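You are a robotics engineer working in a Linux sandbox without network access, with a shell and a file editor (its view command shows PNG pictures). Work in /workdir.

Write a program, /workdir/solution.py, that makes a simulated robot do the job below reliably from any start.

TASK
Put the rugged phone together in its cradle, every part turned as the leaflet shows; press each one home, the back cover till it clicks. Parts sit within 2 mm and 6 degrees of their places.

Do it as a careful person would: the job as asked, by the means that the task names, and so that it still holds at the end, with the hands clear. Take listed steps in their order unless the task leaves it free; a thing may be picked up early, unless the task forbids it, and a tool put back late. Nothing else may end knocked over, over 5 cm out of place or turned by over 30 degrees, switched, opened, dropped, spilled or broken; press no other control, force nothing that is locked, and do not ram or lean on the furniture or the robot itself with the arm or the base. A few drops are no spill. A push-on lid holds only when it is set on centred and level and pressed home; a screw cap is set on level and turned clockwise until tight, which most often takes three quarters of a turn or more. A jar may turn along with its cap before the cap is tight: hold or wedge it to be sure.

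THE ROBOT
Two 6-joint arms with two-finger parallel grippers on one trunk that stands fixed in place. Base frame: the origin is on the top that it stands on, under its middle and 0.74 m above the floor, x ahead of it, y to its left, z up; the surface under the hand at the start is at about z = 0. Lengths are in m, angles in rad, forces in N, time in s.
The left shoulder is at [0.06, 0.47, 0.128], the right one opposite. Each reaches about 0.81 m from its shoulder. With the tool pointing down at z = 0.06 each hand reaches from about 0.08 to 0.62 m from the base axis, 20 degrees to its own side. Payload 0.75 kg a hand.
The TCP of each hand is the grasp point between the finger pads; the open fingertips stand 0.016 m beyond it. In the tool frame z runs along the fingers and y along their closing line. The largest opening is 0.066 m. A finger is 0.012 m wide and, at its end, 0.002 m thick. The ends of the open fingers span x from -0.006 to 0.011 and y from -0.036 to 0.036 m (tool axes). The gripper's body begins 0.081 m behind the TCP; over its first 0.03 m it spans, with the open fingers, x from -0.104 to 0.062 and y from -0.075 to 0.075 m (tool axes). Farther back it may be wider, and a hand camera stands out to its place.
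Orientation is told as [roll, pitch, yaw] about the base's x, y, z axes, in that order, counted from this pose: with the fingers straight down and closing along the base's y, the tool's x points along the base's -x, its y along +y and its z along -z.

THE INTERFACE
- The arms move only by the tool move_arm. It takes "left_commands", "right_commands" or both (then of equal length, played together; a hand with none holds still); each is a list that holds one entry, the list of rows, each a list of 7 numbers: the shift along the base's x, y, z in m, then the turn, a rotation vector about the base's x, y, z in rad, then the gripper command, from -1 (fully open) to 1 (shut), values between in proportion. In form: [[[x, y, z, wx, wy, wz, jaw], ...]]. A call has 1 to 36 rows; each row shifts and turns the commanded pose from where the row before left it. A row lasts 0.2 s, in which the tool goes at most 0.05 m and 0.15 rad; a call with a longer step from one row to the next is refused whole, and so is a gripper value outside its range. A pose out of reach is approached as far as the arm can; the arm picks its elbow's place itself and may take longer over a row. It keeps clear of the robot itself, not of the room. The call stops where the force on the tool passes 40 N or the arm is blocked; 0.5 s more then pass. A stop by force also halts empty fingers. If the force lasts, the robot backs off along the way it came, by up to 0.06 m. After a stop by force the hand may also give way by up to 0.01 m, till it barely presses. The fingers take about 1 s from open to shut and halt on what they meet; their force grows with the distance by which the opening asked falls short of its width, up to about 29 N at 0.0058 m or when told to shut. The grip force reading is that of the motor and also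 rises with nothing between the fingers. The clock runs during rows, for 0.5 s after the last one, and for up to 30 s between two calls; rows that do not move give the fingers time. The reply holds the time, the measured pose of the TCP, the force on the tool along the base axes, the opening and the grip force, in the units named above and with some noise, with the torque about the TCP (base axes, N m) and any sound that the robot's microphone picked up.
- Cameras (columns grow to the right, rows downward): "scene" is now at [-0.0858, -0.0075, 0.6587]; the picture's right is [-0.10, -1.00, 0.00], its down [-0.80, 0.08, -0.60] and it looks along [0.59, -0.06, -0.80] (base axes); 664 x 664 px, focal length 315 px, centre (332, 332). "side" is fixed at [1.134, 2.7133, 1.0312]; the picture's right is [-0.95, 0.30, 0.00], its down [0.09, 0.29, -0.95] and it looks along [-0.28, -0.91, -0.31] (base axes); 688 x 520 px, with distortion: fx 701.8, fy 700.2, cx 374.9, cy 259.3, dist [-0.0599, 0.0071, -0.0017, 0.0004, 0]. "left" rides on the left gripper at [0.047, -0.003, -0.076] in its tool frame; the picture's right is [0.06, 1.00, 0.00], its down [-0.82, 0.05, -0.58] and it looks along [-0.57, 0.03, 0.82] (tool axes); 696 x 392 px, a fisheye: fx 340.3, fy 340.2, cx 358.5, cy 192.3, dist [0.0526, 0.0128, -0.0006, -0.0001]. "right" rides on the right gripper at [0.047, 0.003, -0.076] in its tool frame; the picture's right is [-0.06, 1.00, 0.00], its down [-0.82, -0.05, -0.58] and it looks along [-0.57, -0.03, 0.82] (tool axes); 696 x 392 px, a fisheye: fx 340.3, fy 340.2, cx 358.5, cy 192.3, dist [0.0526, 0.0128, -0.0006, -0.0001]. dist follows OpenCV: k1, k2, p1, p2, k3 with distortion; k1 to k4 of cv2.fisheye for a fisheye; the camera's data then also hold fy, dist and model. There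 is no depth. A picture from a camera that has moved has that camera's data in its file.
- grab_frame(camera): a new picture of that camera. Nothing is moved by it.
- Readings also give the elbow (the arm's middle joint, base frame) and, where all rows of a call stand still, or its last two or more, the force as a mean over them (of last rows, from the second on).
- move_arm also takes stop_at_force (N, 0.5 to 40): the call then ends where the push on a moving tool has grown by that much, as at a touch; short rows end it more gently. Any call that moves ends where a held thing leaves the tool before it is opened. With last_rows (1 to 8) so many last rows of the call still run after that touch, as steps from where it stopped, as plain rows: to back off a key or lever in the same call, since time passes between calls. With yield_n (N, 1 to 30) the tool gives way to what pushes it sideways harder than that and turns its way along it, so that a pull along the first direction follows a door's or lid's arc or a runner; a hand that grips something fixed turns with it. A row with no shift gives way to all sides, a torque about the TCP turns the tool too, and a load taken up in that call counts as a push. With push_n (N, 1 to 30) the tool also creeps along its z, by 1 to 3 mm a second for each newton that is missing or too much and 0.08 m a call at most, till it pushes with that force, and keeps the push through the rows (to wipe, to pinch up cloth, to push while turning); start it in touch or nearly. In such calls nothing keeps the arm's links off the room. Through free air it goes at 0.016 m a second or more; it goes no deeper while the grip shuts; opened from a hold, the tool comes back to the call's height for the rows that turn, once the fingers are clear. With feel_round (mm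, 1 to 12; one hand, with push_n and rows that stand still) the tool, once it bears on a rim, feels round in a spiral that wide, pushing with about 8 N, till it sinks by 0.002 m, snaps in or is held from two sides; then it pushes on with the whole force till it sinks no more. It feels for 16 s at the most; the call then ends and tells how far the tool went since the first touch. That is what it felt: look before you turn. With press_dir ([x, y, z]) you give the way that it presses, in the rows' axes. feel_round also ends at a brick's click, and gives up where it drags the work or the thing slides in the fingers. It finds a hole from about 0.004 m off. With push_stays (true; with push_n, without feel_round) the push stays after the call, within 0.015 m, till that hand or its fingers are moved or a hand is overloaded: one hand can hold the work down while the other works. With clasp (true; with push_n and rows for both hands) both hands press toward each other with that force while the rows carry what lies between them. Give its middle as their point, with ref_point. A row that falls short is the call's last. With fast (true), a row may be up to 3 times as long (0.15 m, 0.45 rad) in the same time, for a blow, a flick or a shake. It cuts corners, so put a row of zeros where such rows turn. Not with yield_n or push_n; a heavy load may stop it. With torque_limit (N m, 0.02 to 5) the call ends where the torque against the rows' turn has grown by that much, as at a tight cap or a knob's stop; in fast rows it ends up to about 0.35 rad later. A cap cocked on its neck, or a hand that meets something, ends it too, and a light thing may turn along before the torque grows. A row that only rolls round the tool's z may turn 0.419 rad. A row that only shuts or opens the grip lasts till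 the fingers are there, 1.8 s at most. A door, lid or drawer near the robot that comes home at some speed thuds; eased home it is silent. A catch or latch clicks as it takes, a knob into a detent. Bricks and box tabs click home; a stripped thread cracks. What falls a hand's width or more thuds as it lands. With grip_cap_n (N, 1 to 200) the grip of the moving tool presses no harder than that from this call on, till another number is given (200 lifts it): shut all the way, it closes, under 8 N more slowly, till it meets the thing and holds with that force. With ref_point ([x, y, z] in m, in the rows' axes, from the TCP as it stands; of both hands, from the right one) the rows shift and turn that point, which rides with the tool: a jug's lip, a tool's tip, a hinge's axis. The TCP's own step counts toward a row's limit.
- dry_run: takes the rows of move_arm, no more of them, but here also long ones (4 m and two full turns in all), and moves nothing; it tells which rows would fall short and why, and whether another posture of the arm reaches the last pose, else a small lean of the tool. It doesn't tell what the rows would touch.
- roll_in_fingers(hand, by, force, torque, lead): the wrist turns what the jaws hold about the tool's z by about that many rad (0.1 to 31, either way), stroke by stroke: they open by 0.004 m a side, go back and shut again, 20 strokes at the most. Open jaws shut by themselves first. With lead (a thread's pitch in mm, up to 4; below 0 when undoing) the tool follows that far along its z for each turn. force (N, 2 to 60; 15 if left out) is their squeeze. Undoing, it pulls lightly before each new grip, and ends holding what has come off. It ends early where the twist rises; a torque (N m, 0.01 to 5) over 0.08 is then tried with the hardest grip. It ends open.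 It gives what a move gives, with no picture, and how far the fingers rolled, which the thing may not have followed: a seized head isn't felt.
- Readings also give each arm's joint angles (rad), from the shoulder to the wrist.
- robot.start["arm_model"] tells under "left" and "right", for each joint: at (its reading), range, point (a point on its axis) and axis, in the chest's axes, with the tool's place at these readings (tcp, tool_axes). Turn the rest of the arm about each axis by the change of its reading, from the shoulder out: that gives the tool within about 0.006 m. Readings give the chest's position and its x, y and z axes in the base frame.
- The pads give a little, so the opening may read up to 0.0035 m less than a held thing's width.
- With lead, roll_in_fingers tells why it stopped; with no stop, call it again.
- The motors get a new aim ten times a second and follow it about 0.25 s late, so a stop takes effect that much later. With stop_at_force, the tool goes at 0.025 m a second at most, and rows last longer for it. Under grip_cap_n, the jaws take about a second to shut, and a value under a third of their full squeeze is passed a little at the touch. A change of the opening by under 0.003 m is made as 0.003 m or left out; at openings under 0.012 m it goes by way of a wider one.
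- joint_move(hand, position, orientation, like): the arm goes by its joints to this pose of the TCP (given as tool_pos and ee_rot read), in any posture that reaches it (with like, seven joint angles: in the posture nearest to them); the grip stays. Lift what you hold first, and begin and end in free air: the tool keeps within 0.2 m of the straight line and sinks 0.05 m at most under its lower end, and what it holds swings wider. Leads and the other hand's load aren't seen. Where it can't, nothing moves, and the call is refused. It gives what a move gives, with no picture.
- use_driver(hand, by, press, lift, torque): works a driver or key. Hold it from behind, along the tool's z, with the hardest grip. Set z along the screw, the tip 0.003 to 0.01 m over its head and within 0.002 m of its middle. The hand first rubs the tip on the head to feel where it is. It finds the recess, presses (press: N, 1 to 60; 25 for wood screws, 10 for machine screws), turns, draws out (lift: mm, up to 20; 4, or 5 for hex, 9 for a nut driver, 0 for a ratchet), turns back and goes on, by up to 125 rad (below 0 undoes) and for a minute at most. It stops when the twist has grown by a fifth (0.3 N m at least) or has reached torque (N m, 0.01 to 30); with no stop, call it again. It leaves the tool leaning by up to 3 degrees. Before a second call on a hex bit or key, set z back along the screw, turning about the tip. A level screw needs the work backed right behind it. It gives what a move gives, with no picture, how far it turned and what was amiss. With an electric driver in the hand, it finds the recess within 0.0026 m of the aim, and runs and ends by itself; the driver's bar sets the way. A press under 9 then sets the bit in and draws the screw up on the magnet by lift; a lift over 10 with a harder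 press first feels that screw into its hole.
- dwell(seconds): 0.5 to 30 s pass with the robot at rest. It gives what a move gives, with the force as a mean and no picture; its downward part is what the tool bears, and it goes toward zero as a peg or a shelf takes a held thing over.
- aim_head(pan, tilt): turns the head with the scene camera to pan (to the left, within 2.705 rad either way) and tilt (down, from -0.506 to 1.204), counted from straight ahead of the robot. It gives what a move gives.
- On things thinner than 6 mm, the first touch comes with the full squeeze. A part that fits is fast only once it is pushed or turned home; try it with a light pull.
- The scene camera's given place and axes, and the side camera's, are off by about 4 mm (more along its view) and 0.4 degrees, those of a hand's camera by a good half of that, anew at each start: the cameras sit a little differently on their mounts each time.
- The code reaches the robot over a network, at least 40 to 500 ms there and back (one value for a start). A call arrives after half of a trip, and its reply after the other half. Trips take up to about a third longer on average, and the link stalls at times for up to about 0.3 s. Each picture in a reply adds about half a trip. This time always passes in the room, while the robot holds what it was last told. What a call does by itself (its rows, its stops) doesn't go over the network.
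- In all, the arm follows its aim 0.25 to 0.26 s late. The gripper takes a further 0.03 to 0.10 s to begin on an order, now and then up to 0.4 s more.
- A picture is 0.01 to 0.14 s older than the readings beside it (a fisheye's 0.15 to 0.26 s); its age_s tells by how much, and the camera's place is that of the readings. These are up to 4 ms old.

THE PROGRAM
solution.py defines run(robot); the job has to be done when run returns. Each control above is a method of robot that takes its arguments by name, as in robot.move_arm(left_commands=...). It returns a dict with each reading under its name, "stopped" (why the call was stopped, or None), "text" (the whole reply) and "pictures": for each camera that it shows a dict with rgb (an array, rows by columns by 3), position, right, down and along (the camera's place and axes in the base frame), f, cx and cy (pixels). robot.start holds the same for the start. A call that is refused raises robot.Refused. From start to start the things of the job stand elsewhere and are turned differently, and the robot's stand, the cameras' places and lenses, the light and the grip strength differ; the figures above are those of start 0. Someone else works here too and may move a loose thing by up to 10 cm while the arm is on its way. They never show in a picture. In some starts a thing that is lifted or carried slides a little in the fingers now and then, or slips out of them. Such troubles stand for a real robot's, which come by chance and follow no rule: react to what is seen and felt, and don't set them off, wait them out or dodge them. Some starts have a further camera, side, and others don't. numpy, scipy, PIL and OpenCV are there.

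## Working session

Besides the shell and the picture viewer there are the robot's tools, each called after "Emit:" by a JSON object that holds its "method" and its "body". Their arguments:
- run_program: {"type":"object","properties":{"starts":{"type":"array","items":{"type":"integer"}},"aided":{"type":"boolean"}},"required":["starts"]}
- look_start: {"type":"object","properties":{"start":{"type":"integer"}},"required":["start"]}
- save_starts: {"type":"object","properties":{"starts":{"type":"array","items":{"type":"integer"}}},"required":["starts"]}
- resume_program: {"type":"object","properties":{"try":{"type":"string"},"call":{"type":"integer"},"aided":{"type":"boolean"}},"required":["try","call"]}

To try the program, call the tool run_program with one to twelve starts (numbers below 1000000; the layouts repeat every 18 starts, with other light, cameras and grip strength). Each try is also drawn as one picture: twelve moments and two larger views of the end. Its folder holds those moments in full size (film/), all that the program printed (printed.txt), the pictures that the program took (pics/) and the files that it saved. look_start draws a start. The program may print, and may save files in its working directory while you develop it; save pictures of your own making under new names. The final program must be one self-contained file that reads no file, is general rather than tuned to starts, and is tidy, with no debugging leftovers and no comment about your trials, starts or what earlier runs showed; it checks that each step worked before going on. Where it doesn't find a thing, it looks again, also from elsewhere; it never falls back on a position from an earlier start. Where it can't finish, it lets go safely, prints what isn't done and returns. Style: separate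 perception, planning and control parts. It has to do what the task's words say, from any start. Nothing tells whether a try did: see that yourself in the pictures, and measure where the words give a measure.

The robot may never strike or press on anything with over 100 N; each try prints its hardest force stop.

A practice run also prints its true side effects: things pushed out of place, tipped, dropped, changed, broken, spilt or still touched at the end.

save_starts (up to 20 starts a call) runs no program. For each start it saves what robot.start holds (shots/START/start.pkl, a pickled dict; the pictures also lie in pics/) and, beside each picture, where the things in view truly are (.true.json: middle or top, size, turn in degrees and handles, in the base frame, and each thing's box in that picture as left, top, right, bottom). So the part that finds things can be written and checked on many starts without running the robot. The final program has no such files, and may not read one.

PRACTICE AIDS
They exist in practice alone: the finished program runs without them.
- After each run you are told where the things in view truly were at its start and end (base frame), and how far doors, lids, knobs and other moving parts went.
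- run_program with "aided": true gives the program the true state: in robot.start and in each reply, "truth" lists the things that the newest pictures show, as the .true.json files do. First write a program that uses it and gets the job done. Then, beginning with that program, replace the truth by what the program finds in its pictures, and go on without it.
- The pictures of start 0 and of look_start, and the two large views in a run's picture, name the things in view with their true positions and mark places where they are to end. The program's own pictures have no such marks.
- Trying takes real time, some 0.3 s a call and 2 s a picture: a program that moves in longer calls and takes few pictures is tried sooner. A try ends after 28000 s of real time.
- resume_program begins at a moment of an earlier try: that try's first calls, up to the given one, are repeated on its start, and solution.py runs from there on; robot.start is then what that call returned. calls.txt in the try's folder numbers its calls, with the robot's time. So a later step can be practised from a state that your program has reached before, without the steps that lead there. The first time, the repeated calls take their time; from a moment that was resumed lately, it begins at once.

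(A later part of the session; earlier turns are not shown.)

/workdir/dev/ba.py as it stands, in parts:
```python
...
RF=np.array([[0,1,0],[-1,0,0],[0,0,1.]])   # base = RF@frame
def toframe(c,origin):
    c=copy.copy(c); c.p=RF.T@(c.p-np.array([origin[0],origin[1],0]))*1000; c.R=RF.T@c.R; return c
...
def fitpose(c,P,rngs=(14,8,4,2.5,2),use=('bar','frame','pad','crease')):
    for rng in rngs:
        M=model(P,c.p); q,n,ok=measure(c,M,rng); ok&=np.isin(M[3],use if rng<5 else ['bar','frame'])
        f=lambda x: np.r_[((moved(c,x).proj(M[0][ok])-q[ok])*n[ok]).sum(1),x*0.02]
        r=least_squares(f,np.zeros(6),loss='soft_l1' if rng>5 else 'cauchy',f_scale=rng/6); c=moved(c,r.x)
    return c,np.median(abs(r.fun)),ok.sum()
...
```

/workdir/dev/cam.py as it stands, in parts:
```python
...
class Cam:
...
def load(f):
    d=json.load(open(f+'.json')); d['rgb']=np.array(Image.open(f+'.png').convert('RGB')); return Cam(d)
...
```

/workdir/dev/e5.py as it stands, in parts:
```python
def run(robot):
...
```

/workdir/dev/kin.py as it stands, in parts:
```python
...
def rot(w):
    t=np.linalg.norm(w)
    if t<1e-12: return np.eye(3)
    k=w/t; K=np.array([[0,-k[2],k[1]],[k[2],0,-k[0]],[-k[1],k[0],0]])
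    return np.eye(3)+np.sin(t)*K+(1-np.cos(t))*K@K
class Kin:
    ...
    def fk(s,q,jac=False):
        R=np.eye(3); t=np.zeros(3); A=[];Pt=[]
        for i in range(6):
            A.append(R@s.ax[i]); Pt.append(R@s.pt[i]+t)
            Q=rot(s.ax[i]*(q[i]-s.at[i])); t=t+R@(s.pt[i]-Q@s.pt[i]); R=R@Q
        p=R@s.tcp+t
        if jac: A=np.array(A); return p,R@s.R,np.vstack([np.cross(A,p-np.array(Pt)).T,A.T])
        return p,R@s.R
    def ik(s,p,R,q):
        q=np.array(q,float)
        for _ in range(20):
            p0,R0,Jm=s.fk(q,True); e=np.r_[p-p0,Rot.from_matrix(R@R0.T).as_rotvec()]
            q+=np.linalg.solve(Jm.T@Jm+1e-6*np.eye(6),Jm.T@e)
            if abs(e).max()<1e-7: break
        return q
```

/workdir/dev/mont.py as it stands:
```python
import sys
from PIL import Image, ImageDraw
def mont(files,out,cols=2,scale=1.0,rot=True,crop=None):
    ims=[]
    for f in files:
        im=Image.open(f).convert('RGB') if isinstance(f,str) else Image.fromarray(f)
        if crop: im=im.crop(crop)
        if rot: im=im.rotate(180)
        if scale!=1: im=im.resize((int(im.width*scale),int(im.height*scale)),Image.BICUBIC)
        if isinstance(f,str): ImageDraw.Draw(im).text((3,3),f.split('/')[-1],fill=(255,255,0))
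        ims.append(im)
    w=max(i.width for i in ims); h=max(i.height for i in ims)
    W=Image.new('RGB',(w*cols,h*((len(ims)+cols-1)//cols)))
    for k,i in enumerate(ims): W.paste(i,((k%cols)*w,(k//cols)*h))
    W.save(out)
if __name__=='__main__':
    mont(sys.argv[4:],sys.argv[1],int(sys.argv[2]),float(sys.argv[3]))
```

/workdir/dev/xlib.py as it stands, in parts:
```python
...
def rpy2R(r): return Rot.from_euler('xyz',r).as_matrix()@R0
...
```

View /tmp/a.png

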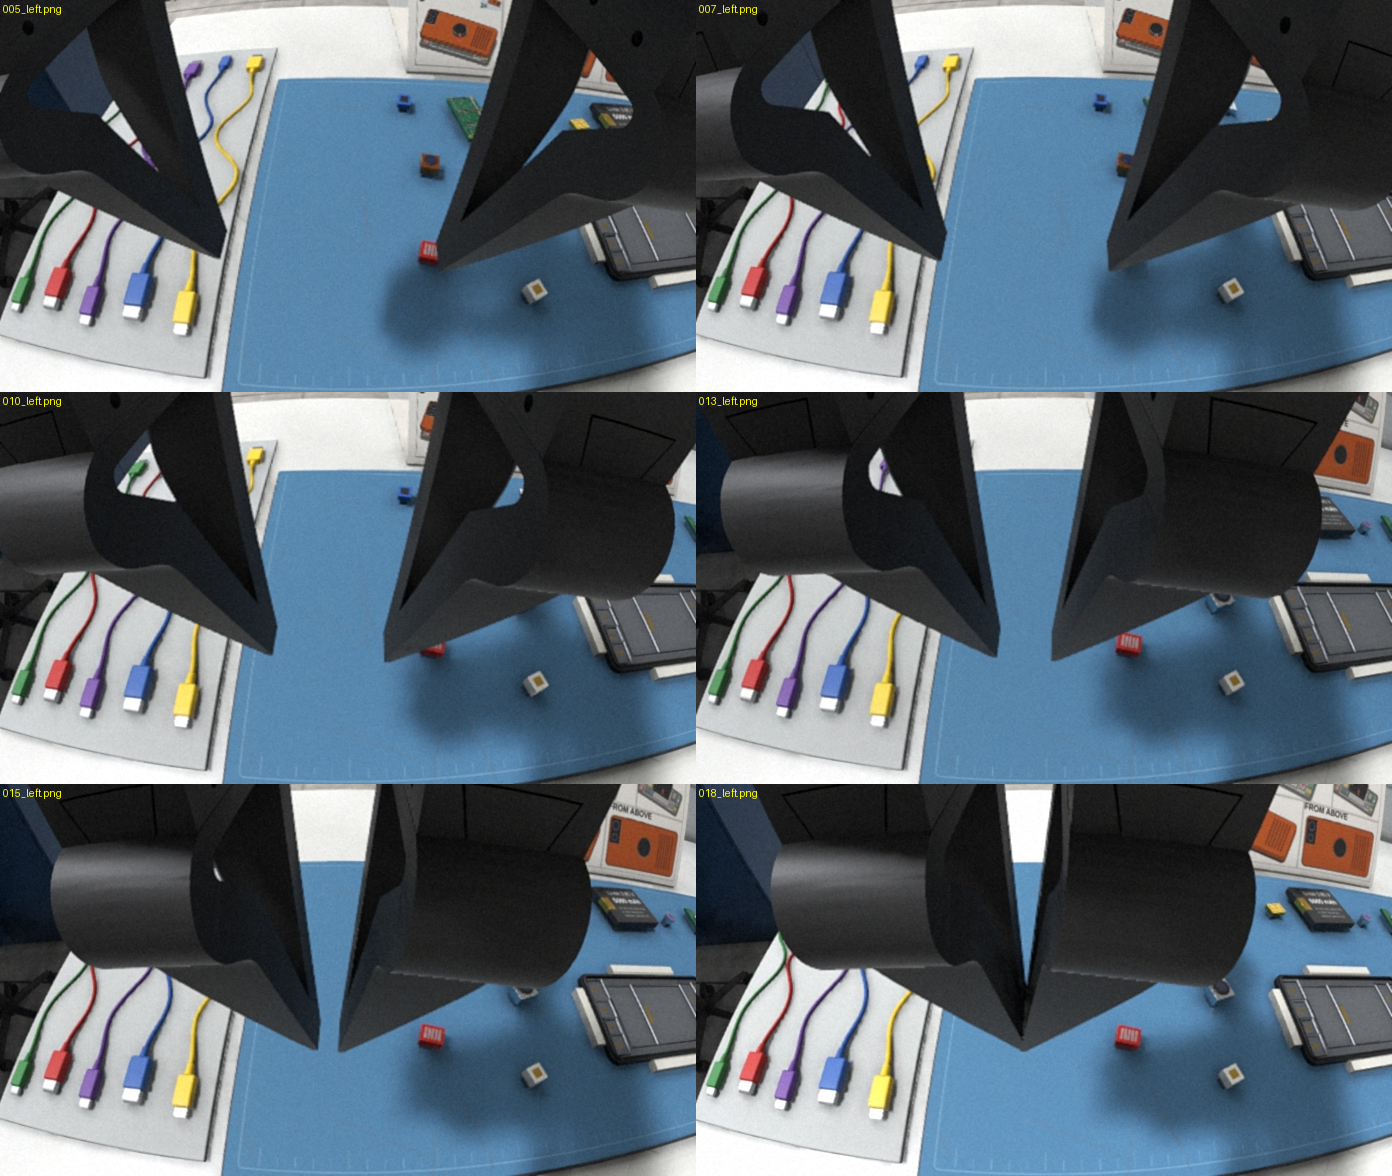

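View /tmp/b.png

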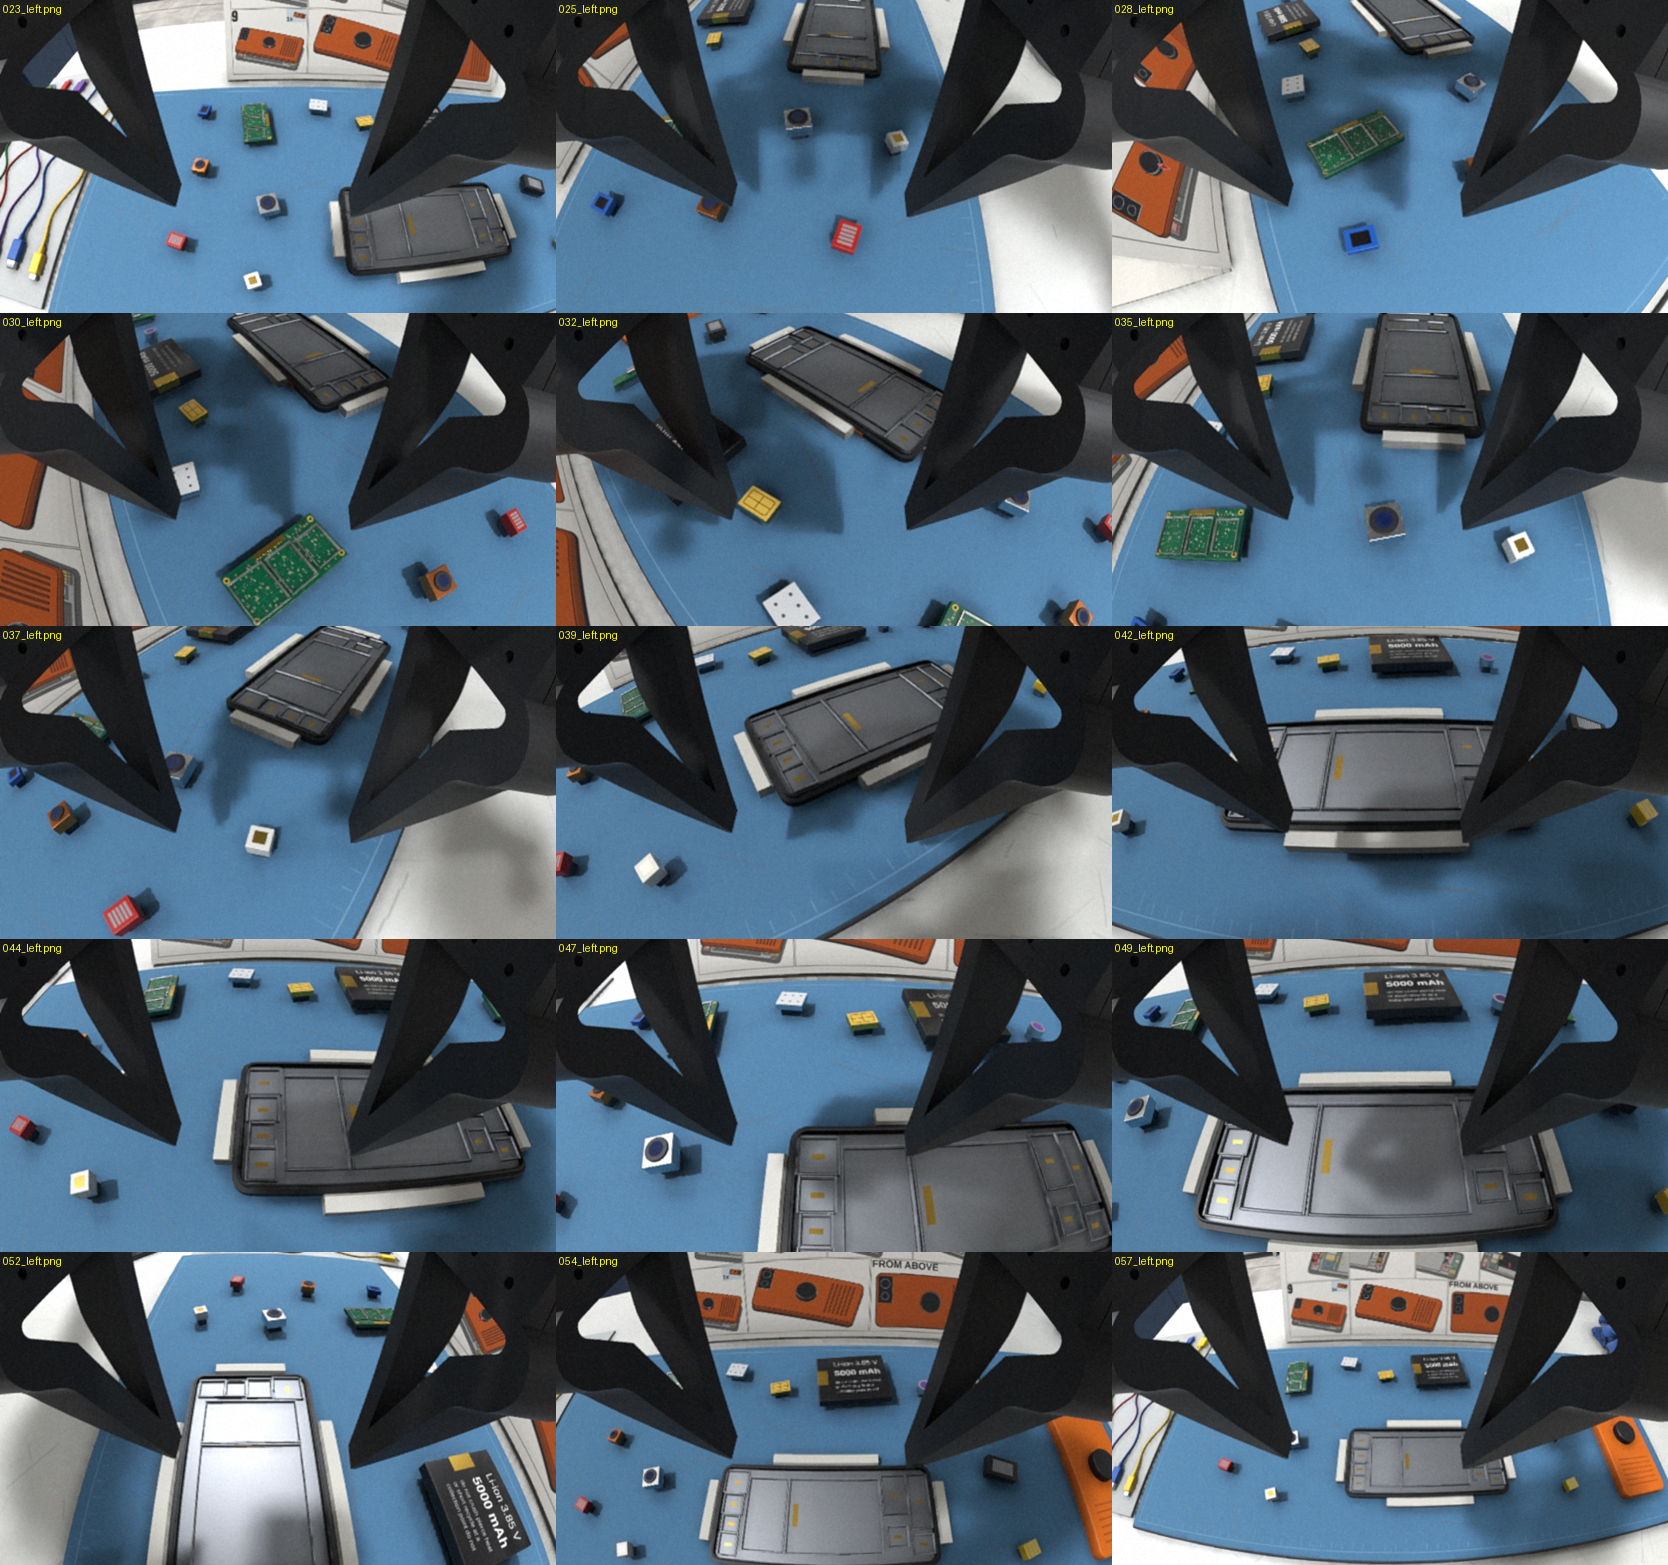

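```bash
cd /workdir/dev; python -c "
import pickle,numpy as np
P,C=pickle.load(open('ba.pkl','rb'));print({k:round(float(v),2) for k,v in P.items()})
s=pickle.load(open('../shots/0/start.pkl','rb'))
print(s.keys()); print(s['arm_model']['left']); 
for k,v in s['pictures'].items(): print(k,{a:b for a,b in v.items() if a!='rgb'})
L=pickle.load(open('../runs/006_start0/log.pkl','rb'))
print(len(L)); print(L[3][1]['text']); print(L[4][1]['text'])
"
python - <<'E'
import pickle,numpy as np
from cam import *
from xlib import *
for k in range(18):
    s=pickle.load(open('../shots/%d/start.pkl'%k,'rb'))
    o=[]
    for h in('left','right'):
        d=s['pictures'][h]; c=Cam(d); R=rpy2R(s[h+'_ee_rot']); p=np.array(s[h+'_tool_pos'])
        o+=[np.round(R.T@(c.p-p)*1000,1),np.round(Rot.from_matrix(R.T@c.R).as_euler('xyz',degrees=True),1),round(c.fx),round(c.cx),round(c.cy),d['rgb'].shape[:2]]
    d=s['pictures']['scene']
    print(k,*o,d['rgb'].shape,d['f'],d.get('model'),d['position'])
E
```

```text
{'la': 43.39, 'lv0': 42.92, 'lv1': 50.6, 'sa': 25.04, 'su0': 87.94, 'su1': 95.68, 'bz': 19.6, 'fu': 86.0, 'fv': 40.98, 'fz': 18.0, 'fr': 8.0, 'pz': 16.75, 'm_u': -72.02, 'm_v': 24.97, 'w_u': -72.02, 'w_v': 5.95, 'f_u': -72.09, 'f_v': -10.02, 'e_u': -71.98, 'e_v': -26.0, 's_u': 54.47, 's_v': 15.99, 'c_u': 54.51, 'c_v': -17.01, 'h_u': 73.55, 'h_v': 10.0, 'k_u': 73.48, 'k_v': -24.01, 'b_u': -22.02, 'b_v': -0.02, 'pw': 3.01, 'ph': 1.21, 'bw': 1.96, 'bh': 8.95}
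dict_keys(['stopped', 'text', 'time', 'left_tool_pos', 'left_ee_rot', 'left_force', 'left_ft_torque', 'left_grip_width', 'left_finger_force', 'left_joint angles', 'left_elbow', 'right_tool_pos', 'right_ee_rot', 'right_force', 'right_ft_torque', 'right_grip_width', 'right_finger_force', 'right_joint angles', 'right_elbow', 'chest position', 'chest axes', 'head pan, tilt', 'pictures', 'arm_model'])
{'at': [0.88855, 0.21904, 0.0, 1.14686, 0.00052, 1.79769, 0.88331], 'range': [[-3.05433, 3.05433], [-1.81514, 1.22173], [0.0, 0.0], [0.03491, 3.10669], [-3.05433, 3.05433], [-1.8326, 2.19911], [-3.05433, 3.05433]], 'point': [[0.06, 0.47, -0.048], [0.06, 0.47, 0.0], [0.06, 0.47, 0.0], [0.1378, 0.3743, 0.2799], [0.2612, 0.2223, 0.3206], [0.323, 0.1463, 0.3409], [0.3215, 0.1481, 0.2362]], 'axis': [[0.0, 0.0, -1.0], [0.7761, 0.6306, 0.0], [0.0, 0.0, 0.0], [0.7761, 0.6306, 0.0], [-0.6174, 0.7599, -0.2034], [0.7762, 0.6305, -0.0005], [0.0143, -0.0168, 0.9998]], 'slides': [False, False, False, False, False, False, False], 'tcp': [0.3202, 0.1497, 0.1412], 'tool_axes': [[-0.9999, 0.0045, 0.0136], [0.0047, 0.9998, 0.0168], [-0.0135, 0.0168, -0.9998]]}
scene {'position': array([-0.0858, -0.0075,  0.6587]), 'right': array([-0.0994, -0.9951,  0.    ]), 'down': array([-0.7983,  0.0797, -0.597 ]), 'along': array([ 0.5941, -0.0593, -0.8022]), 'f': 315.4, 'cx': 332.0, 'cy': 332.0, 'age_s': 0.028}
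right {'position': array([ 0.29  , -0.1002,  0.2899]), 'right': array([ 0.0498,  0.9986, -0.0157]), 'down': array([ 0.8244, -0.0322,  0.5652]), 'along': array([ 0.5639, -0.0411, -0.8249]), 'f': 340.3, 'cx': 358.5, 'cy': 192.3, 'fy': 340.2, 'dist': array([ 0.0526,  0.0128, -0.0006, -0.0001]), 'model': 'fisheye', 'age_s': 0.218}
left {'position': array([0.2735, 0.1463, 0.3465]), 'right': array([-0.0543,  0.9984,  0.0184]), 'down': array([0.8242, 0.0344, 0.5653]), 'along': array([ 0.5638,  0.0458, -0.8247]), 'f': 340.3, 'cx': 358.5, 'cy': 192.3, 'fy': 340.2, 'dist': array([ 0.0526,  0.0128, -0.0006, -0.0001]), 'model': 'fisheye', 'age_s': 0.209}
side {'position': array([1.134 , 2.7133, 1.0312]), 'right': array([-0.9545,  0.2981,  0.    ]), 'down': array([ 0.0912,  0.2922, -0.952 ]), 'along': array([-0.2838, -0.9087, -0.3061]), 'f': 701.8, 'cx': 374.9, 'cy': 259.3, 'fy': 700.2, 'dist': array([-0.0599,  0.0071, -0.0017,  0.0004,  0.    ]), 'model': 'radial', 'age_s': 0.026}
131
taken
time: 9.9
left_tool_pos: [0.2455, 0.3036, 0.1344]
left_ee_rot: [-0.009, -0.004, 0.002]
left_force: [-0.2, -0.8, 0.2]
left_mean force: [0.05, -0.6, -0.14]
left_ft_torque: [-0.03, -0.02, 0.06]
left_grip_width: 0.05
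left_finger_force: 0.0
left_joint angles: [0.728, -0.314, 0.0, 2.217, 0.005, 1.232, 0.728]
left_elbow: [0.033, 0.4942, 0.432]
right_tool_pos: [0.3067, -0.3214, 0.2681]
right_ee_rot: [-0.005, 0.012, 0.01]
right_force: [1.9, 0.7, 0.7]
right_mean force: [1.67, 1.36, 0.92]
right_ft_torque: [-0.01, -0.04, -0.07]
right_grip_width: 0.066
right_finger_force: 0.0
right_joint angles: [0.541, -0.22, 0.0, 1.677, 0.002, 1.698, 0.531]
right_elbow: [0.0538, -0.4741, 0.434]
left joints allow a turn about the tool's z of: [3.665, -2.269]
chest position: [0.0001, 0.0001, 0.1282]
chest axes: [[1.0, 0.0, 0.0], [0.0, 1.0, 0.0], [0.0, 0.0, 1.0]]
head pan, tilt: [-0.099, 0.93]
0 [ 47.7  -2.3 -76.7] [-35.2  -0.   86.7] 340 358 192 (392, 696) [ 47.3   2.5 -74.6] [-35.2   0.1  93.5] 340 358 192 (392, 696) (664, 664, 3) 315.4 None [-0.0858 -0.0075  0.6587]
1 [ 47.3  -2.1 -76.8] [-35.1  -0.   86.6] 340 358 192 (392, 696) [ 47.7   2.7 -74.1] [-35.1  -0.   93.4] 340 358 192 (392, 696) (664, 664, 3) 258.0 None [-0.085  -0.004   0.6594]
2 [ 46.9  -2.2 -76.6] [-35.1   0.   86.6] 340 358 192 (392, 696) [ 47.5   3.  -74.2] [-35.1   0.1  93.5] 340 358 192 (392, 696) (664, 664, 3) 319.3 None [-0.0968 -0.0076  0.647 ]
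3 [ 47.4  -2.6 -76.4] [-35.2   0.   86.6] 340 358 192 (392, 696) [ 47.    2.4 -74.7] [-35.1  -0.   93.5] 340 358 192 (392, 696) (664, 664, 3) 285.6 None [-0.0852 -0.0094  0.6599]
4 [ 47.   -3.  -76.8] [-35.2   0.   86.5] 340 358 192 (392, 696) [ 46.9   3.4 -74.7] [-35.2   0.1  93.4] 340 358 192 (392, 696) (664, 664, 3) 304.9 None [-0.0837 -0.0099  0.662 ]
5 [ 46.6  -2.9 -76.5] [-35.1  -0.   86.5] 340 358 192 (392, 696) [ 46.6   3.3 -74.5] [-35.1   0.   93.4] 340 358 192 (392, 696) (664, 664, 3) 255.9 None [-0.0957  0.0009  0.6476]
6 [ 46.8  -3.5 -76.5] [-35.    0.1  86.6] 340 358 192 (392, 696) [ 46.4   3.2 -74.4] [-35.    0.   93.4] 340 358 192 (392, 696) (664, 664, 3) 315.3 None [-0.0886 -0.0132  0.6564]
7 [ 46.9  -3.2 -76.5] [-35.1   0.1  86.6] 340 358 192 (392, 696) [ 46.8   3.1 -74.8] [-35.1   0.   93.4] 340 358 192 (392, 696) (664, 664, 3) 319.2 None [-0.0939 -0.0095  0.6501]
8 [ 46.7  -3.  -76.8] [-35.1  -0.1  86.6] 340 358 192 (392, 696) [ 46.5   3.4 -74.5] [-35.2  -0.1  93.5] 340 358 192 (392, 696) (664, 664, 3) 293.4 None [-0.0949 -0.0067  0.6486]
9 [ 46.6  -2.9 -76.7] [-35.1  -0.   86.5] 340 358 192 (392, 696) [ 47.3   3.4 -74.5] [-35.1  -0.1  93.4] 340 358 192 (392, 696) (664, 664, 3) 318.7 None [-0.0944 -0.0136  0.6502]
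10 [ 46.4  -2.7 -76.6] [-35.   -0.   86.7] 340 358 192 (392, 696) [ 47.3   3.5 -74.7] [-35.   -0.1  93.4] 340 358 192 (392, 696) (664, 664, 3) 284.1 None [-0.0912 -0.0105  0.653 ]
11 [ 47.5  -3.4 -76.4] [-35.2  -0.1  86.6] 340 358 192 (392, 696) [ 46.3   2.9 -74.6] [-35.2   0.   93.5] 340 358 192 (392, 696) (664, 664, 3) 289.4 None [-0.0857 -0.0018  0.6585]
12 [ 46.4  -2.7 -76.7] [-35.2   0.1  86.6] 340 358 192 (392, 696) [ 47.5   3.5 -74.3] [-35.2   0.1  93.4] 340 358 192 (392, 696) (664, 664, 3) 284.5 None [-0.0931 -0.0137  0.6515]
13 [ 46.7  -3.2 -76.2] [-35.1  -0.   86.6] 340 358 192 (392, 696) [ 46.6   3.  -74.7] [-35.1   0.   93.5] 340 358 192 (392, 696) (664, 664, 3) 293.7 None [-0.1037 -0.0013  0.6411]
14 [ 47.1  -2.1 -76.7] [-35.    0.1  86.6] 340 358 192 (392, 696) [ 47.8   2.5 -74.4] [-35.    0.2  93.5] 340 358 192 (392, 696) (664, 664, 3) 257.2 None [-0.0882 -0.0073  0.6558]
15 [ 46.8  -3.3 -76.7] [-35.    0.1  86.6] 340 358 192 (392, 696) [ 46.8   3.1 -74.3] [-35.1   0.1  93.4] 340 358 192 (392, 696) (664, 664, 3) 284.5 None [-0.0891 -0.0146  0.6532]
16 [ 47.3  -3.1 -76.5] [-35.1   0.1  86.6] 340 358 192 (392, 696) [ 46.4   2.4 -74.5] [-35.1   0.   93.4] 340 358 192 (392, 696) (664, 664, 3) 267.4 None [-0.0888 -0.0017  0.6548]
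17 [ 47.3  -2.5 -76.2] [-35.2   0.1  86.5] 340 358 192 (392, 696) [ 47.4   2.8 -74.7] [-35.1   0.   93.4] 340 358 192 (392, 696) (664, 664, 3) 312.8 None [-0.0876 -0.0046  0.6563]
```

```bash
cd /workdir/dev; python - <<'E'
import pickle,numpy as np
from cam import *
from xlib import *
np.set_printoptions(suppress=True,linewidth=200)
for run in('006_start0','006_start6'):
  L=pickle.load(open('../runs/%s/log.pkl'%run,'rb'))
  last=None
  for tag,rep in L:
    if tag[0]=='snap':
        h=tag[1]; d=rep['pictures'][h]; c=Cam(d); R=rpy2R(last[h+'_ee_rot']); p=np.array(last[h+'_tool_pos'])
        if h=='left':print(h,tag[2],np.round(R.T@(c.p-p)*1000,1),np.round(Rot.from_matrix(R.T@c.R).as_euler('xyz',degrees=True),2),d['age_s'],last[h+'_grip_width'])
    else: last=rep
E
```

```text
left ('finger', -1) [ 47.5  -2.7 -76.7] [-35.17   0.04  86.68] 0.234 0.066
left ('finger', -0.5) [ 47.5  -2.5 -76.7] [-35.14   0.08  86.66] 0.204 0.05
left ('finger', 0) [ 47.5  -2.6 -76.7] [-35.11   0.12  86.7 ] 0.21 0.033
left ('finger', 0.5) [ 47.5  -2.5 -76.6] [-35.15   0.03  86.68] 0.207 0.016
left ('finger', 0.8) [ 47.5  -2.5 -76.7] [-35.14   0.02  86.65] 0.216 0.0061
left ('finger', 1) [ 47.7  -2.7 -76.6] [-35.19   0.05  86.67] 0.22 0.0
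left ('finger', -1) [ 47.5  -2.4 -76.6] [-35.16   0.05  86.66] 0.221 0.066
left cal [ 47.6  -2.7 -76.4] [-35.22   0.04  86.61] 0.214 0.066
left cal [ 47.2  -3.4 -76.6] [-35.     0.07  86.64] 0.207 0.066
left cal [ 46.7  -3.4 -76.7] [-34.99   0.02  86.73] 0.224 0.066
left cal [ 46.8  -3.6 -76.6] [-34.98   0.07  86.59] 0.211 0.066
left cal [ 46.4  -3.3 -76.7] [-34.96  -0.06  86.63] 0.203 0.066
left cal [ 47.1  -3.3 -76.6] [-35.08   0.09  86.59] 0.222 0.066
left cal [ 47.6  -3.2 -76.6] [-35.12   0.04  86.66] 0.229 0.066
left cal [ 47.5  -3.1 -76.3] [-35.04   0.15  86.59] 0.229 0.066
left cal [ 47.6  -2.9 -76.7] [-35.17   0.05  86.63] 0.213 0.066
left cal [ 47.6  -2.3 -76.6] [-35.13   0.03  86.68] 0.227 0.066
left cal [ 47.5  -2.7 -76.6] [-35.2    0.06  86.62] 0.219 0.066
left cal [ 47.6  -2.8 -76.7] [-35.12   0.08  86.59] 0.231 0.066
left cal [ 46.8  -2.1 -76.6] [-35.15  -0.1   86.64] 0.217 0.066
left cal [ 47.5  -2.7 -76.8] [-35.13   0.    86.62] 0.223 0.066
left cal [ 47.5  -2.3 -76.4] [-35.09   0.04  86.65] 0.203 0.066
left ('finger', -1) [ 46.8  -3.6 -76.5] [-35.     0.06  86.52] 0.172 0.066
left ('finger', -0.5) [ 46.8  -3.6 -76.4] [-35.1    0.06  86.61] 0.158 0.05
left ('finger', 0) [ 46.6  -3.3 -76.7] [-34.99   0.04  86.56] 0.178 0.033
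left ('finger', 0.5) [ 46.7  -3.6 -76.5] [-35.1    0.05  86.59] 0.164 0.016
left ('finger', 0.8) [ 46.8  -3.6 -76.8] [-34.99   0.11  86.49] 0.184 0.006
left ('finger', 1) [ 46.7  -3.3 -76.6] [-35.07   0.03  86.54] 0.17 0.0
left ('finger', -1) [ 46.7  -3.3 -76.6] [-35.05   0.03  86.62] 0.19 0.0656
left cal [ 46.9  -3.3 -76.7] [-35.09   0.08  86.62] 0.177 0.0656
left cal [ 46.4  -2.4 -76.9] [-35.02  -0.06  86.56] 0.173 0.0656
left cal [ 46.2  -2.2 -77. ] [-35.05  -0.09  86.57] 0.159 0.0656
left cal [ 46.6  -2.1 -76.9] [-35.03  -0.1   86.54] 0.169 0.0656
left cal [ 46.9  -2.3 -76.7] [-35.14  -0.09  86.56] 0.189 0.0656
left cal [ 46.2  -2.6 -77. ] [-35.03  -0.03  86.56] 0.185 0.0656
left cal [ 46.6  -2.7 -76.8] [-34.95  -0.04  86.53] 0.182 0.0656
left cal [ 46.6  -3.2 -76.8] [-35.06   0.01  86.55] 0.178 0.0656
left cal [ 46.7  -3.1 -76.7] [-34.99   0.04  86.61] 0.165 0.0656
left cal [ 46.5  -3.2 -76.7] [-35.     0.07  86.56] 0.161 0.0656
left cal [ 46.9  -3.3 -76.6] [-35.04   0.01  86.59] 0.181 0.0656
left cal [ 46.9  -3.5 -76.5] [-35.08   0.03  86.51] 0.178 0.0656
left cal [ 47.2  -2.8 -76.8] [-35.07   0.08  86.58] 0.174 0.0656
left cal [ 46.5  -3.5 -77. ] [-35.01   0.03  86.53] 0.17 0.0656
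left cal [ 46.6  -3.2 -76.6] [-35.03   0.06  86.55] 0.167 0.0656
```

```bash
cd /workdir/dev; cat > cal1.py <<'E'
import pickle,numpy as np,sys
from cam import *
from xlib import *
from kin import *
from ba import *
np.set_printoptions(suppress=True,linewidth=200,precision=2)
P,_=pickle.load(open('ba.pkl','rb'))
def fromframe(c,origin):
    c=copy.copy(c); c.p=RF@c.p/1000+np.array([origin[0],origin[1],0]); c.R=RF@c.R; return c
out={}
for run in('006_start0','006_start6'):
  L=pickle.load(open('../runs/%s/log.pkl'%run,'rb')); st=pickle.load(open('../shots/%s/start.pkl'%run.split('start')[1],'rb'))
  org=[t for t in json.load(open('../shots/%s/pics/000_scene.true.json'%run.split('start')[1]))['things'] if t['name']=='phone frame'][0]['centre']
  for h in('left','right'):
    V=[];last=None
    for tag,rep in L:
        if tag[0]=='snap':
            if tag[1]==h and tag[2]=='cal': V.append((Cam(rep['pictures'][h]),last))
        else: last=rep
    K=Kin(st,h)
    qs=[K.ik(np.array(l[h+'_tool_pos']),rpy2R(l[h+'_ee_rot']),np.array(l[h+'_joint angles'])[J]) for c,l in V]
    def pred(i,x):
        c=copy.copy(V[i][0]); p0,R0_=K.fk(qs[i]); p1,R1=K.fk(qs[i]+x[:6]/100)
        Q=R1@R0_.T; c.p=p1+Q@(c.p-p0)+R1@x[6:9]/1000; c.R=R1@rot(x[9:12]/100)@R1.T@Q@c.R; return c
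    x=np.zeros(12); got={}
    def fit():
        def f(x):
            o=[]
            for i,g in got.items():
                c=pred(i,x); o+=[(c.p-g.p)*1000/0.7,Rot.from_matrix(c.R@g.R.T).as_rotvec()/0.004]
            return np.concatenate(o+[x[:6]/3,x[6:9]/2,x[9:12]/0.4])
        return least_squares(f,x,loss='soft_l1').x
    for k,i in enumerate([13,14,0,11,9,10,8,12,7,6,5,1,4,3,2]):
        c=toframe(pred(i,x),org)
        if k==0:
            best=None
            for a in(-4,0,4):
              for b in(-4,0,4):
                for g in(-4,0,4):
                  c0=copy.copy(c); c0.R=rot(np.radians([a,b,g]))@c.R
                  c1,e,n=fitpose(c0,P,(18,12,8,4,2.5))
                  if best is None or n/(e+.2)>best[0]: best=(n/(e+.2),c1)
            c=best[1]
        c1,e,n=fitpose(c,P,(12,8,4,2.5,2)); got[i]=fromframe(c1,org); x=fit()
        c=pred(i,x); print(run,h,i,round(e,2),n,(got[i].p-V[i][0].p)*1000,Rot.from_matrix(got[i].R@V[i][0].R.T).as_rotvec(degrees=True))
    print(x)
    for i in sorted(got):
        c=pred(i,x); print(i,(got[i].p-c.p)*1000,Rot.from_matrix(got[i].R@c.R.T).as_rotvec(degrees=True))
    out[run,h]=(V,qs,got,x,org,K)
pickle.dump(out,open('cal1.pkl','wb'))
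E
time python cal1.py
```

```text
006_start0 left 13 0.11 227 [-2.98 -2.16 -0.32] [ 0.89 -1.67 -2.22]
006_start0 left 14 0.23 187 [-4.79 -3.27 -0.29] [ 1.12 -2.12 -2.32]
006_start0 left 0 0.18 139 [-2.48 -2.73  3.57] [ 1.59 -1.33 -2.37]
006_start0 left 11 0.12 197 [-2.15 -2.07 -0.03] [ 0.87 -1.38 -2.65]
006_start0 left 9 0.11 198 [-1.54 -2.01  0.43] [ 0.91 -1.23 -2.88]
006_start0 left 10 0.12 163 [-2.12 -2.04  0.21] [ 1.04 -1.36 -2.85]
006_start0 left 8 0.2 126 [-2.14 -7.83  4.33] [ 2.01 -0.37 -1.3 ]
006_start0 left 12 0.08 175 [ 0.08 -3.65  0.26] [ 1.1  -1.19 -2.43]
006_start0 left 7 0.17 163 [-1.12 -0.71  0.86] [ 0.66 -1.33 -2.95]
006_start0 left 6 0.25 190 [0.08 0.12 2.26] [ 0.95 -0.97 -3.1 ]
006_start0 left 5 0.12 245 [ 0.31 -0.43  2.46] [ 1.05 -1.07 -2.96]
006_start0 left 1 0.15 182 [ 1.21 -0.3   1.97] [ 1.   -0.85 -3.01]
006_start0 left 4 0.21 169 [ 8.53 -3.42  5.09] [ 1.98 -0.33 -3.42]
006_start0 left 3 0.17 139 [ 1.48 -1.37  2.95] [ 1.35 -0.76 -2.73]
006_start0 left 2 0.13 116 [ 0.08 -0.96  3.46] [ 1.45 -0.68 -2.62]
[ 1.07  0.7  -1.19 -2.97  0.89 -2.67  1.48 -2.3  -1.36  0.   -0.18  0.07]
0 [-1.58 -0.73  2.41] [ 0.45 -0.03  0.19]
1 [-0.32 -0.18 -1.11] [-0.11 -0.03 -0.01]
2 [-1.55 -0.38  0.53] [ 0.07 -0.12  0.18]
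3 [ 0.47 -0.47  0.09] [ 0.04  0.01 -0.03]
4 [ 7.94 -2.35  2.46] [ 0.75  0.62 -0.83]
5 [-0.37  0.29 -0.29] [-0.06 -0.13 -0.02]
6 [0.01 0.93 0.13] [ 0.01  0.15 -0.04]
7 [ 0.43  0.77 -0.16] [-0.17  0.01  0.  ]
8 [ 0.56 -5.63  4.22] [1.14 1.06 1.43]
9 [ 0.34  0.24 -0.05] [-0.08  0.11 -0.01]
10 [-0.17  0.28 -0.18] [-0.08 -0.11 -0.05]
11 [ 0.63  0.16 -0.09] [-0.12  0.05 -0.04]
12 [ 1.04  0.1  -0.27] [-0.05  0.13  0.05]
13 [-0.13  0.14 -0.41] [-0.11 -0.22 -0.07]
14 [-2.77 -1.08 -0.91] [ 0.23 -0.55 -0.14]
006_start0 right 13 0.11 224 [-3.4   6.58  2.74] [-1.24 -1.48 -4.23]
006_start0 right 14 0.17 191 [-5.36  7.45  2.46] [-1.13 -1.91 -4.09]
006_start0 right 0 0.15 149 [-2.88  6.28  6.32] [-1.45 -1.23 -3.93]
006_start0 right 11 0.13 198 [-2.68  5.14  2.97] [-1.09 -1.32 -3.9 ]
006_start0 right 9 0.09 180 [-2.5   4.71  3.51] [-1.07 -1.23 -3.63]
006_start0 right 10 0.12 138 [-2.44  4.97  3.65] [-1.17 -1.13 -3.67]
006_start0 right 8 0.22 127 [-3.48  1.18  5.64] [-0.1  -0.82 -2.71]
006_start0 right 12 0.11 229 [2.17 4.26 3.24] [-1.11 -1.39 -3.89]
006_start0 right 7 0.17 154 [-3.44  4.02  4.65] [-0.99 -1.08 -3.74]
006_start0 right 6 0.22 171 [-3.43  1.94  6.26] [-1.03 -0.93 -3.48]
006_start0 right 5 0.15 201 [-3.23  0.66  5.99] [-1.03 -1.05 -3.51]
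006_start0 right 1 0.2 190 [-3.37  0.12  5.45] [-1.11 -1.04 -3.45]
006_start0 right 4 0.12 124 [-2.55 -0.24  5.82] [-1.2  -0.8  -3.74]
006_start0 right 3 0.1 128 [-1.81 -0.75  9.  ] [-1.36 -1.17 -3.55]
006_start0 right 2 0.23 98 [11.22 -9.14 62.39] [-4.79 -7.8   0.2 ]
[ 0.96  1.18 -0.83 -2.83  0.31  8.    2.4   0.1  -8.3   0.13  0.    0.05]
0 [-1.5   0.55  1.41] [-0.26  0.   -0.18]
1 [-1.67  0.15 -1.76] [ 0.35 -0.12 -0.12]
2 [12.51 -7.95 55.91] [-3.56 -6.98  3.81]
3 [-0.15  0.43  2.79] [-0.03 -0.24  0.09]
4 [0.39 0.88 0.1 ] [0.09 0.29 0.11]
5 [-0.17  0.16 -0.38] [ 0.08  0.1  -0.11]
6 [-0.07 -0.08  0.21] [-0.02  0.24 -0.21]
7 [0.43 0.13 0.05] [-0.07  0.28 -0.34]
8 [-0.04 -4.1   2.39] [0.81 0.58 1.02]
9 [ 0.19 -0.48 -0.45] [-0.02 -0.04 -0.13]
10 [ 0.21 -0.31 -0.11] [ 0.05  0.   -0.09]
11 [ 0.78 -0.1  -0.15] [-0.02 -0.02 -0.05]
12 [ 0.26 -0.16 -0.33] [-0.2  -0.06  0.09]
13 [-0.26  0.55 -0.26] [-0.06 -0.09  0.07]
14 [-2.9   1.2  -1.49] [-0.22 -0.49  0.09]
006_start6 left 13 0.23 205 [-8.98 -0.52  0.32] [-4.54  1.21  1.06]
006_start6 left 14 0.36 209 [-15.15  -4.43   0.55] [-4.11  0.98  1.21]
006_start6 left 0 0.31 144 [-12.16  -6.24   4.29] [-3.66  0.68  2.13]
006_start6 left 11 0.13 177 [-8.85 -3.02  0.68] [-4.49  1.04  1.78]
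006_start6 left 9 0.17 212 [-9.04 -4.88  0.99] [-4.3   0.98  2.33]
006_start6 left 10 0.16 200 [-8.31 -3.61  0.19] [-4.45  0.48  2.19]
006_start6 left 8 0.25 154 [-9.5  -4.    1.03] [-4.32  1.52  1.86]
006_start6 left 12 0.02 2 [-20.62 -11.06 -96.49] [ 60.61   5.21 -10.87]
006_start6 left 7 0.19 197 [-9.66 -5.78 -1.24] [-4.24  1.18  2.45]
006_start6 left 6 0.26 210 [-9.52 -6.97 -3.37] [-4.42  0.53  2.64]
006_start6 left 5 0.24 285 [-8.63 -5.66 -3.95] [-4.57 -0.13  2.47]
006_start6 left 1 0.27 237 [-9.39 -6.96 -4.8 ] [-4.53 -0.77  2.78]
006_start6 left 4 0.3 117 [ -0.63 -31.9   -7.48] [-2.49  1.68 -2.14]
006_start6 left 3 0.29 198 [-8.51 -4.77 -4.8 ] [-4.83 -0.83  2.31]
006_start6 left 2 0.28 108 [ 1.8   8.54 12.34] [-3.89 -3.41  1.45]
[ 1.02 -0.93  2.52  4.8  -7.97  2.94  1.6   3.97 -1.88 -0.15 -0.31 -0.07]
0 [-3.53 -1.15  5.05] [ 0.65 -0.08  0.25]
1 [-6.04 -1.39  0.19] [-0.1  -0.43  0.12]
2 [ 2.83 17.54 15.9 ] [ 0.6  -2.31 -0.82]
3 [-6.33  4.85 -1.26] [-0.2  -0.34  0.18]
4 [  2.44 -20.73  -4.62] [ 2.17  1.45 -4.08]
5 [-4.08  0.19  0.46] [ 0.05 -0.25  0.12]
6 [-3.18 -3.38  0.2 ] [-0.02 -0.1   0.08]
7 [-0.95 -2.28  0.06] [-0.05  0.06  0.05]
8 [1.35 1.1  0.04] [-0.16  0.1   0.  ]
9 [0.45 0.06 0.56] [-0.1   0.11  0.02]
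10 [0.64 2.39 0.01] [-0.14 -0.04  0.01]
11 [ 1.23  3.36 -0.18] [-0.21  0.    0.03]
12 [ -9.03  -0.47 -99.43] [ 64.63   4.43 -13.15]
13 [ 0.5   6.7  -0.71] [-0.32  0.17  0.07]
14 [-4.7   0.5   0.03] [ 0.03 -0.64  0.11]
006_start6 right 13 0.11 225 [-3.66 -1.49  1.26] [-2.06 -3.33  4.32]
006_start6 right 14 0.19 189 [-3.62 -2.2   0.68] [-1.74 -3.93  4.32]
006_start6 right 0 0.13 146 [-1.89 -3.28  2.96] [-2.51 -3.21  4.99]
006_start6 right 11 0.14 208 [-3.84 -2.78  1.47] [-1.99 -3.25  5.38]
006_start6 right 9 0.13 151 [-3.05 -3.58  1.63] [-2.02 -2.98  5.79]
006_start6 right 10 0.15 122 [-3.1  -3.04  2.05] [-2.27 -2.77  5.71]
006_start6 right 8 0.17 158 [-3.42 -3.31  1.59] [-1.73 -3.31  5.53]
006_start6 right 12 0.11 213 [-6.12  5.02  1.76] [-2.57 -3.12  5.22]
006_start6 right 7 0.15 183 [ 0.55 -4.38  3.12] [-1.6  -2.83  5.89]
006_start6 right 6 0.18 161 [ 4.25 -4.24  6.01] [-2.   -2.25  6.18]
006_start6 right 5 0.15 221 [ 5.78 -0.57  6.46] [-2.31 -2.14  6.08]
006_start6 right 1 0.19 161 [ 7.07 -2.58  4.37] [-1.95 -1.71  6.08]
006_start6 right 4 0.09 153 [4.46 2.71 6.97] [-2.69 -1.97  5.3 ]
006_start6 right 3 0.11 122 [4.34 2.59 6.01] [-2.71 -1.49  5.45]
006_start6 right 2 0.06 27 [ 13.96  43.48 -34.84] [-4.66  9.45  8.51]
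[ 2.05  0.97 -1.23 -6.55  1.54 -5.15  2.48 -0.29 -4.46 -0.21 -0.54 -0.04]
0 [-0.91  0.19  0.32] [-0.17 -0.12 -0.05]
1 [-0.17 -0.63 -2.65] [0.42 0.02 0.08]
2 [  7.33  41.72 -41.93] [-2.22 10.36  2.49]
3 [-1.23 -0.17 -0.86] [ 0.17 -0.05 -0.18]
4 [0.06 0.43 0.22] [ 0.02 -0.05 -0.01]
5 [-0.04  0.26 -0.08] [-0.02 -0.14  0.06]
6 [-0.15 -0.97  0.78] [-0.14  0.18 -0.01]
7 [ 0.43 -0.57  0.17] [-0.    0.12 -0.09]
8 [ 0.76 -0.23  0.54] [ 0.02  0.04 -0.01]
9 [-0.07 -0.31 -0.06] [-0.03 -0.   -0.06]
10 [0.04 0.06 0.37] [-0.01  0.02 -0.05]
11 [0.41 0.16 0.5 ] [ 0.03 -0.03  0.02]
12 [0.43 0.76 0.17] [-0.03 -0.09  0.05]
13 [0.37 0.8  0.31] [-0.    0.   -0.03]
14 [-1.08  0.32 -0.95] [ 0.02 -0.31  0.02]
real	0m26.366s
user	0m25.515s
sys	0m1.029s
```

```bash
cd /workdir/dev; python -c "
from mont import mont
mont(['../runs/006_start0/pics/%s.png'%n for n in ('005_left','010_left','013_left','018_left','085_right','090_right','092_right','097_right')],'/tmp/a.png',2,2.6,rot=False,crop=(200,100,520,220))
"
```

```text
(no output)
```

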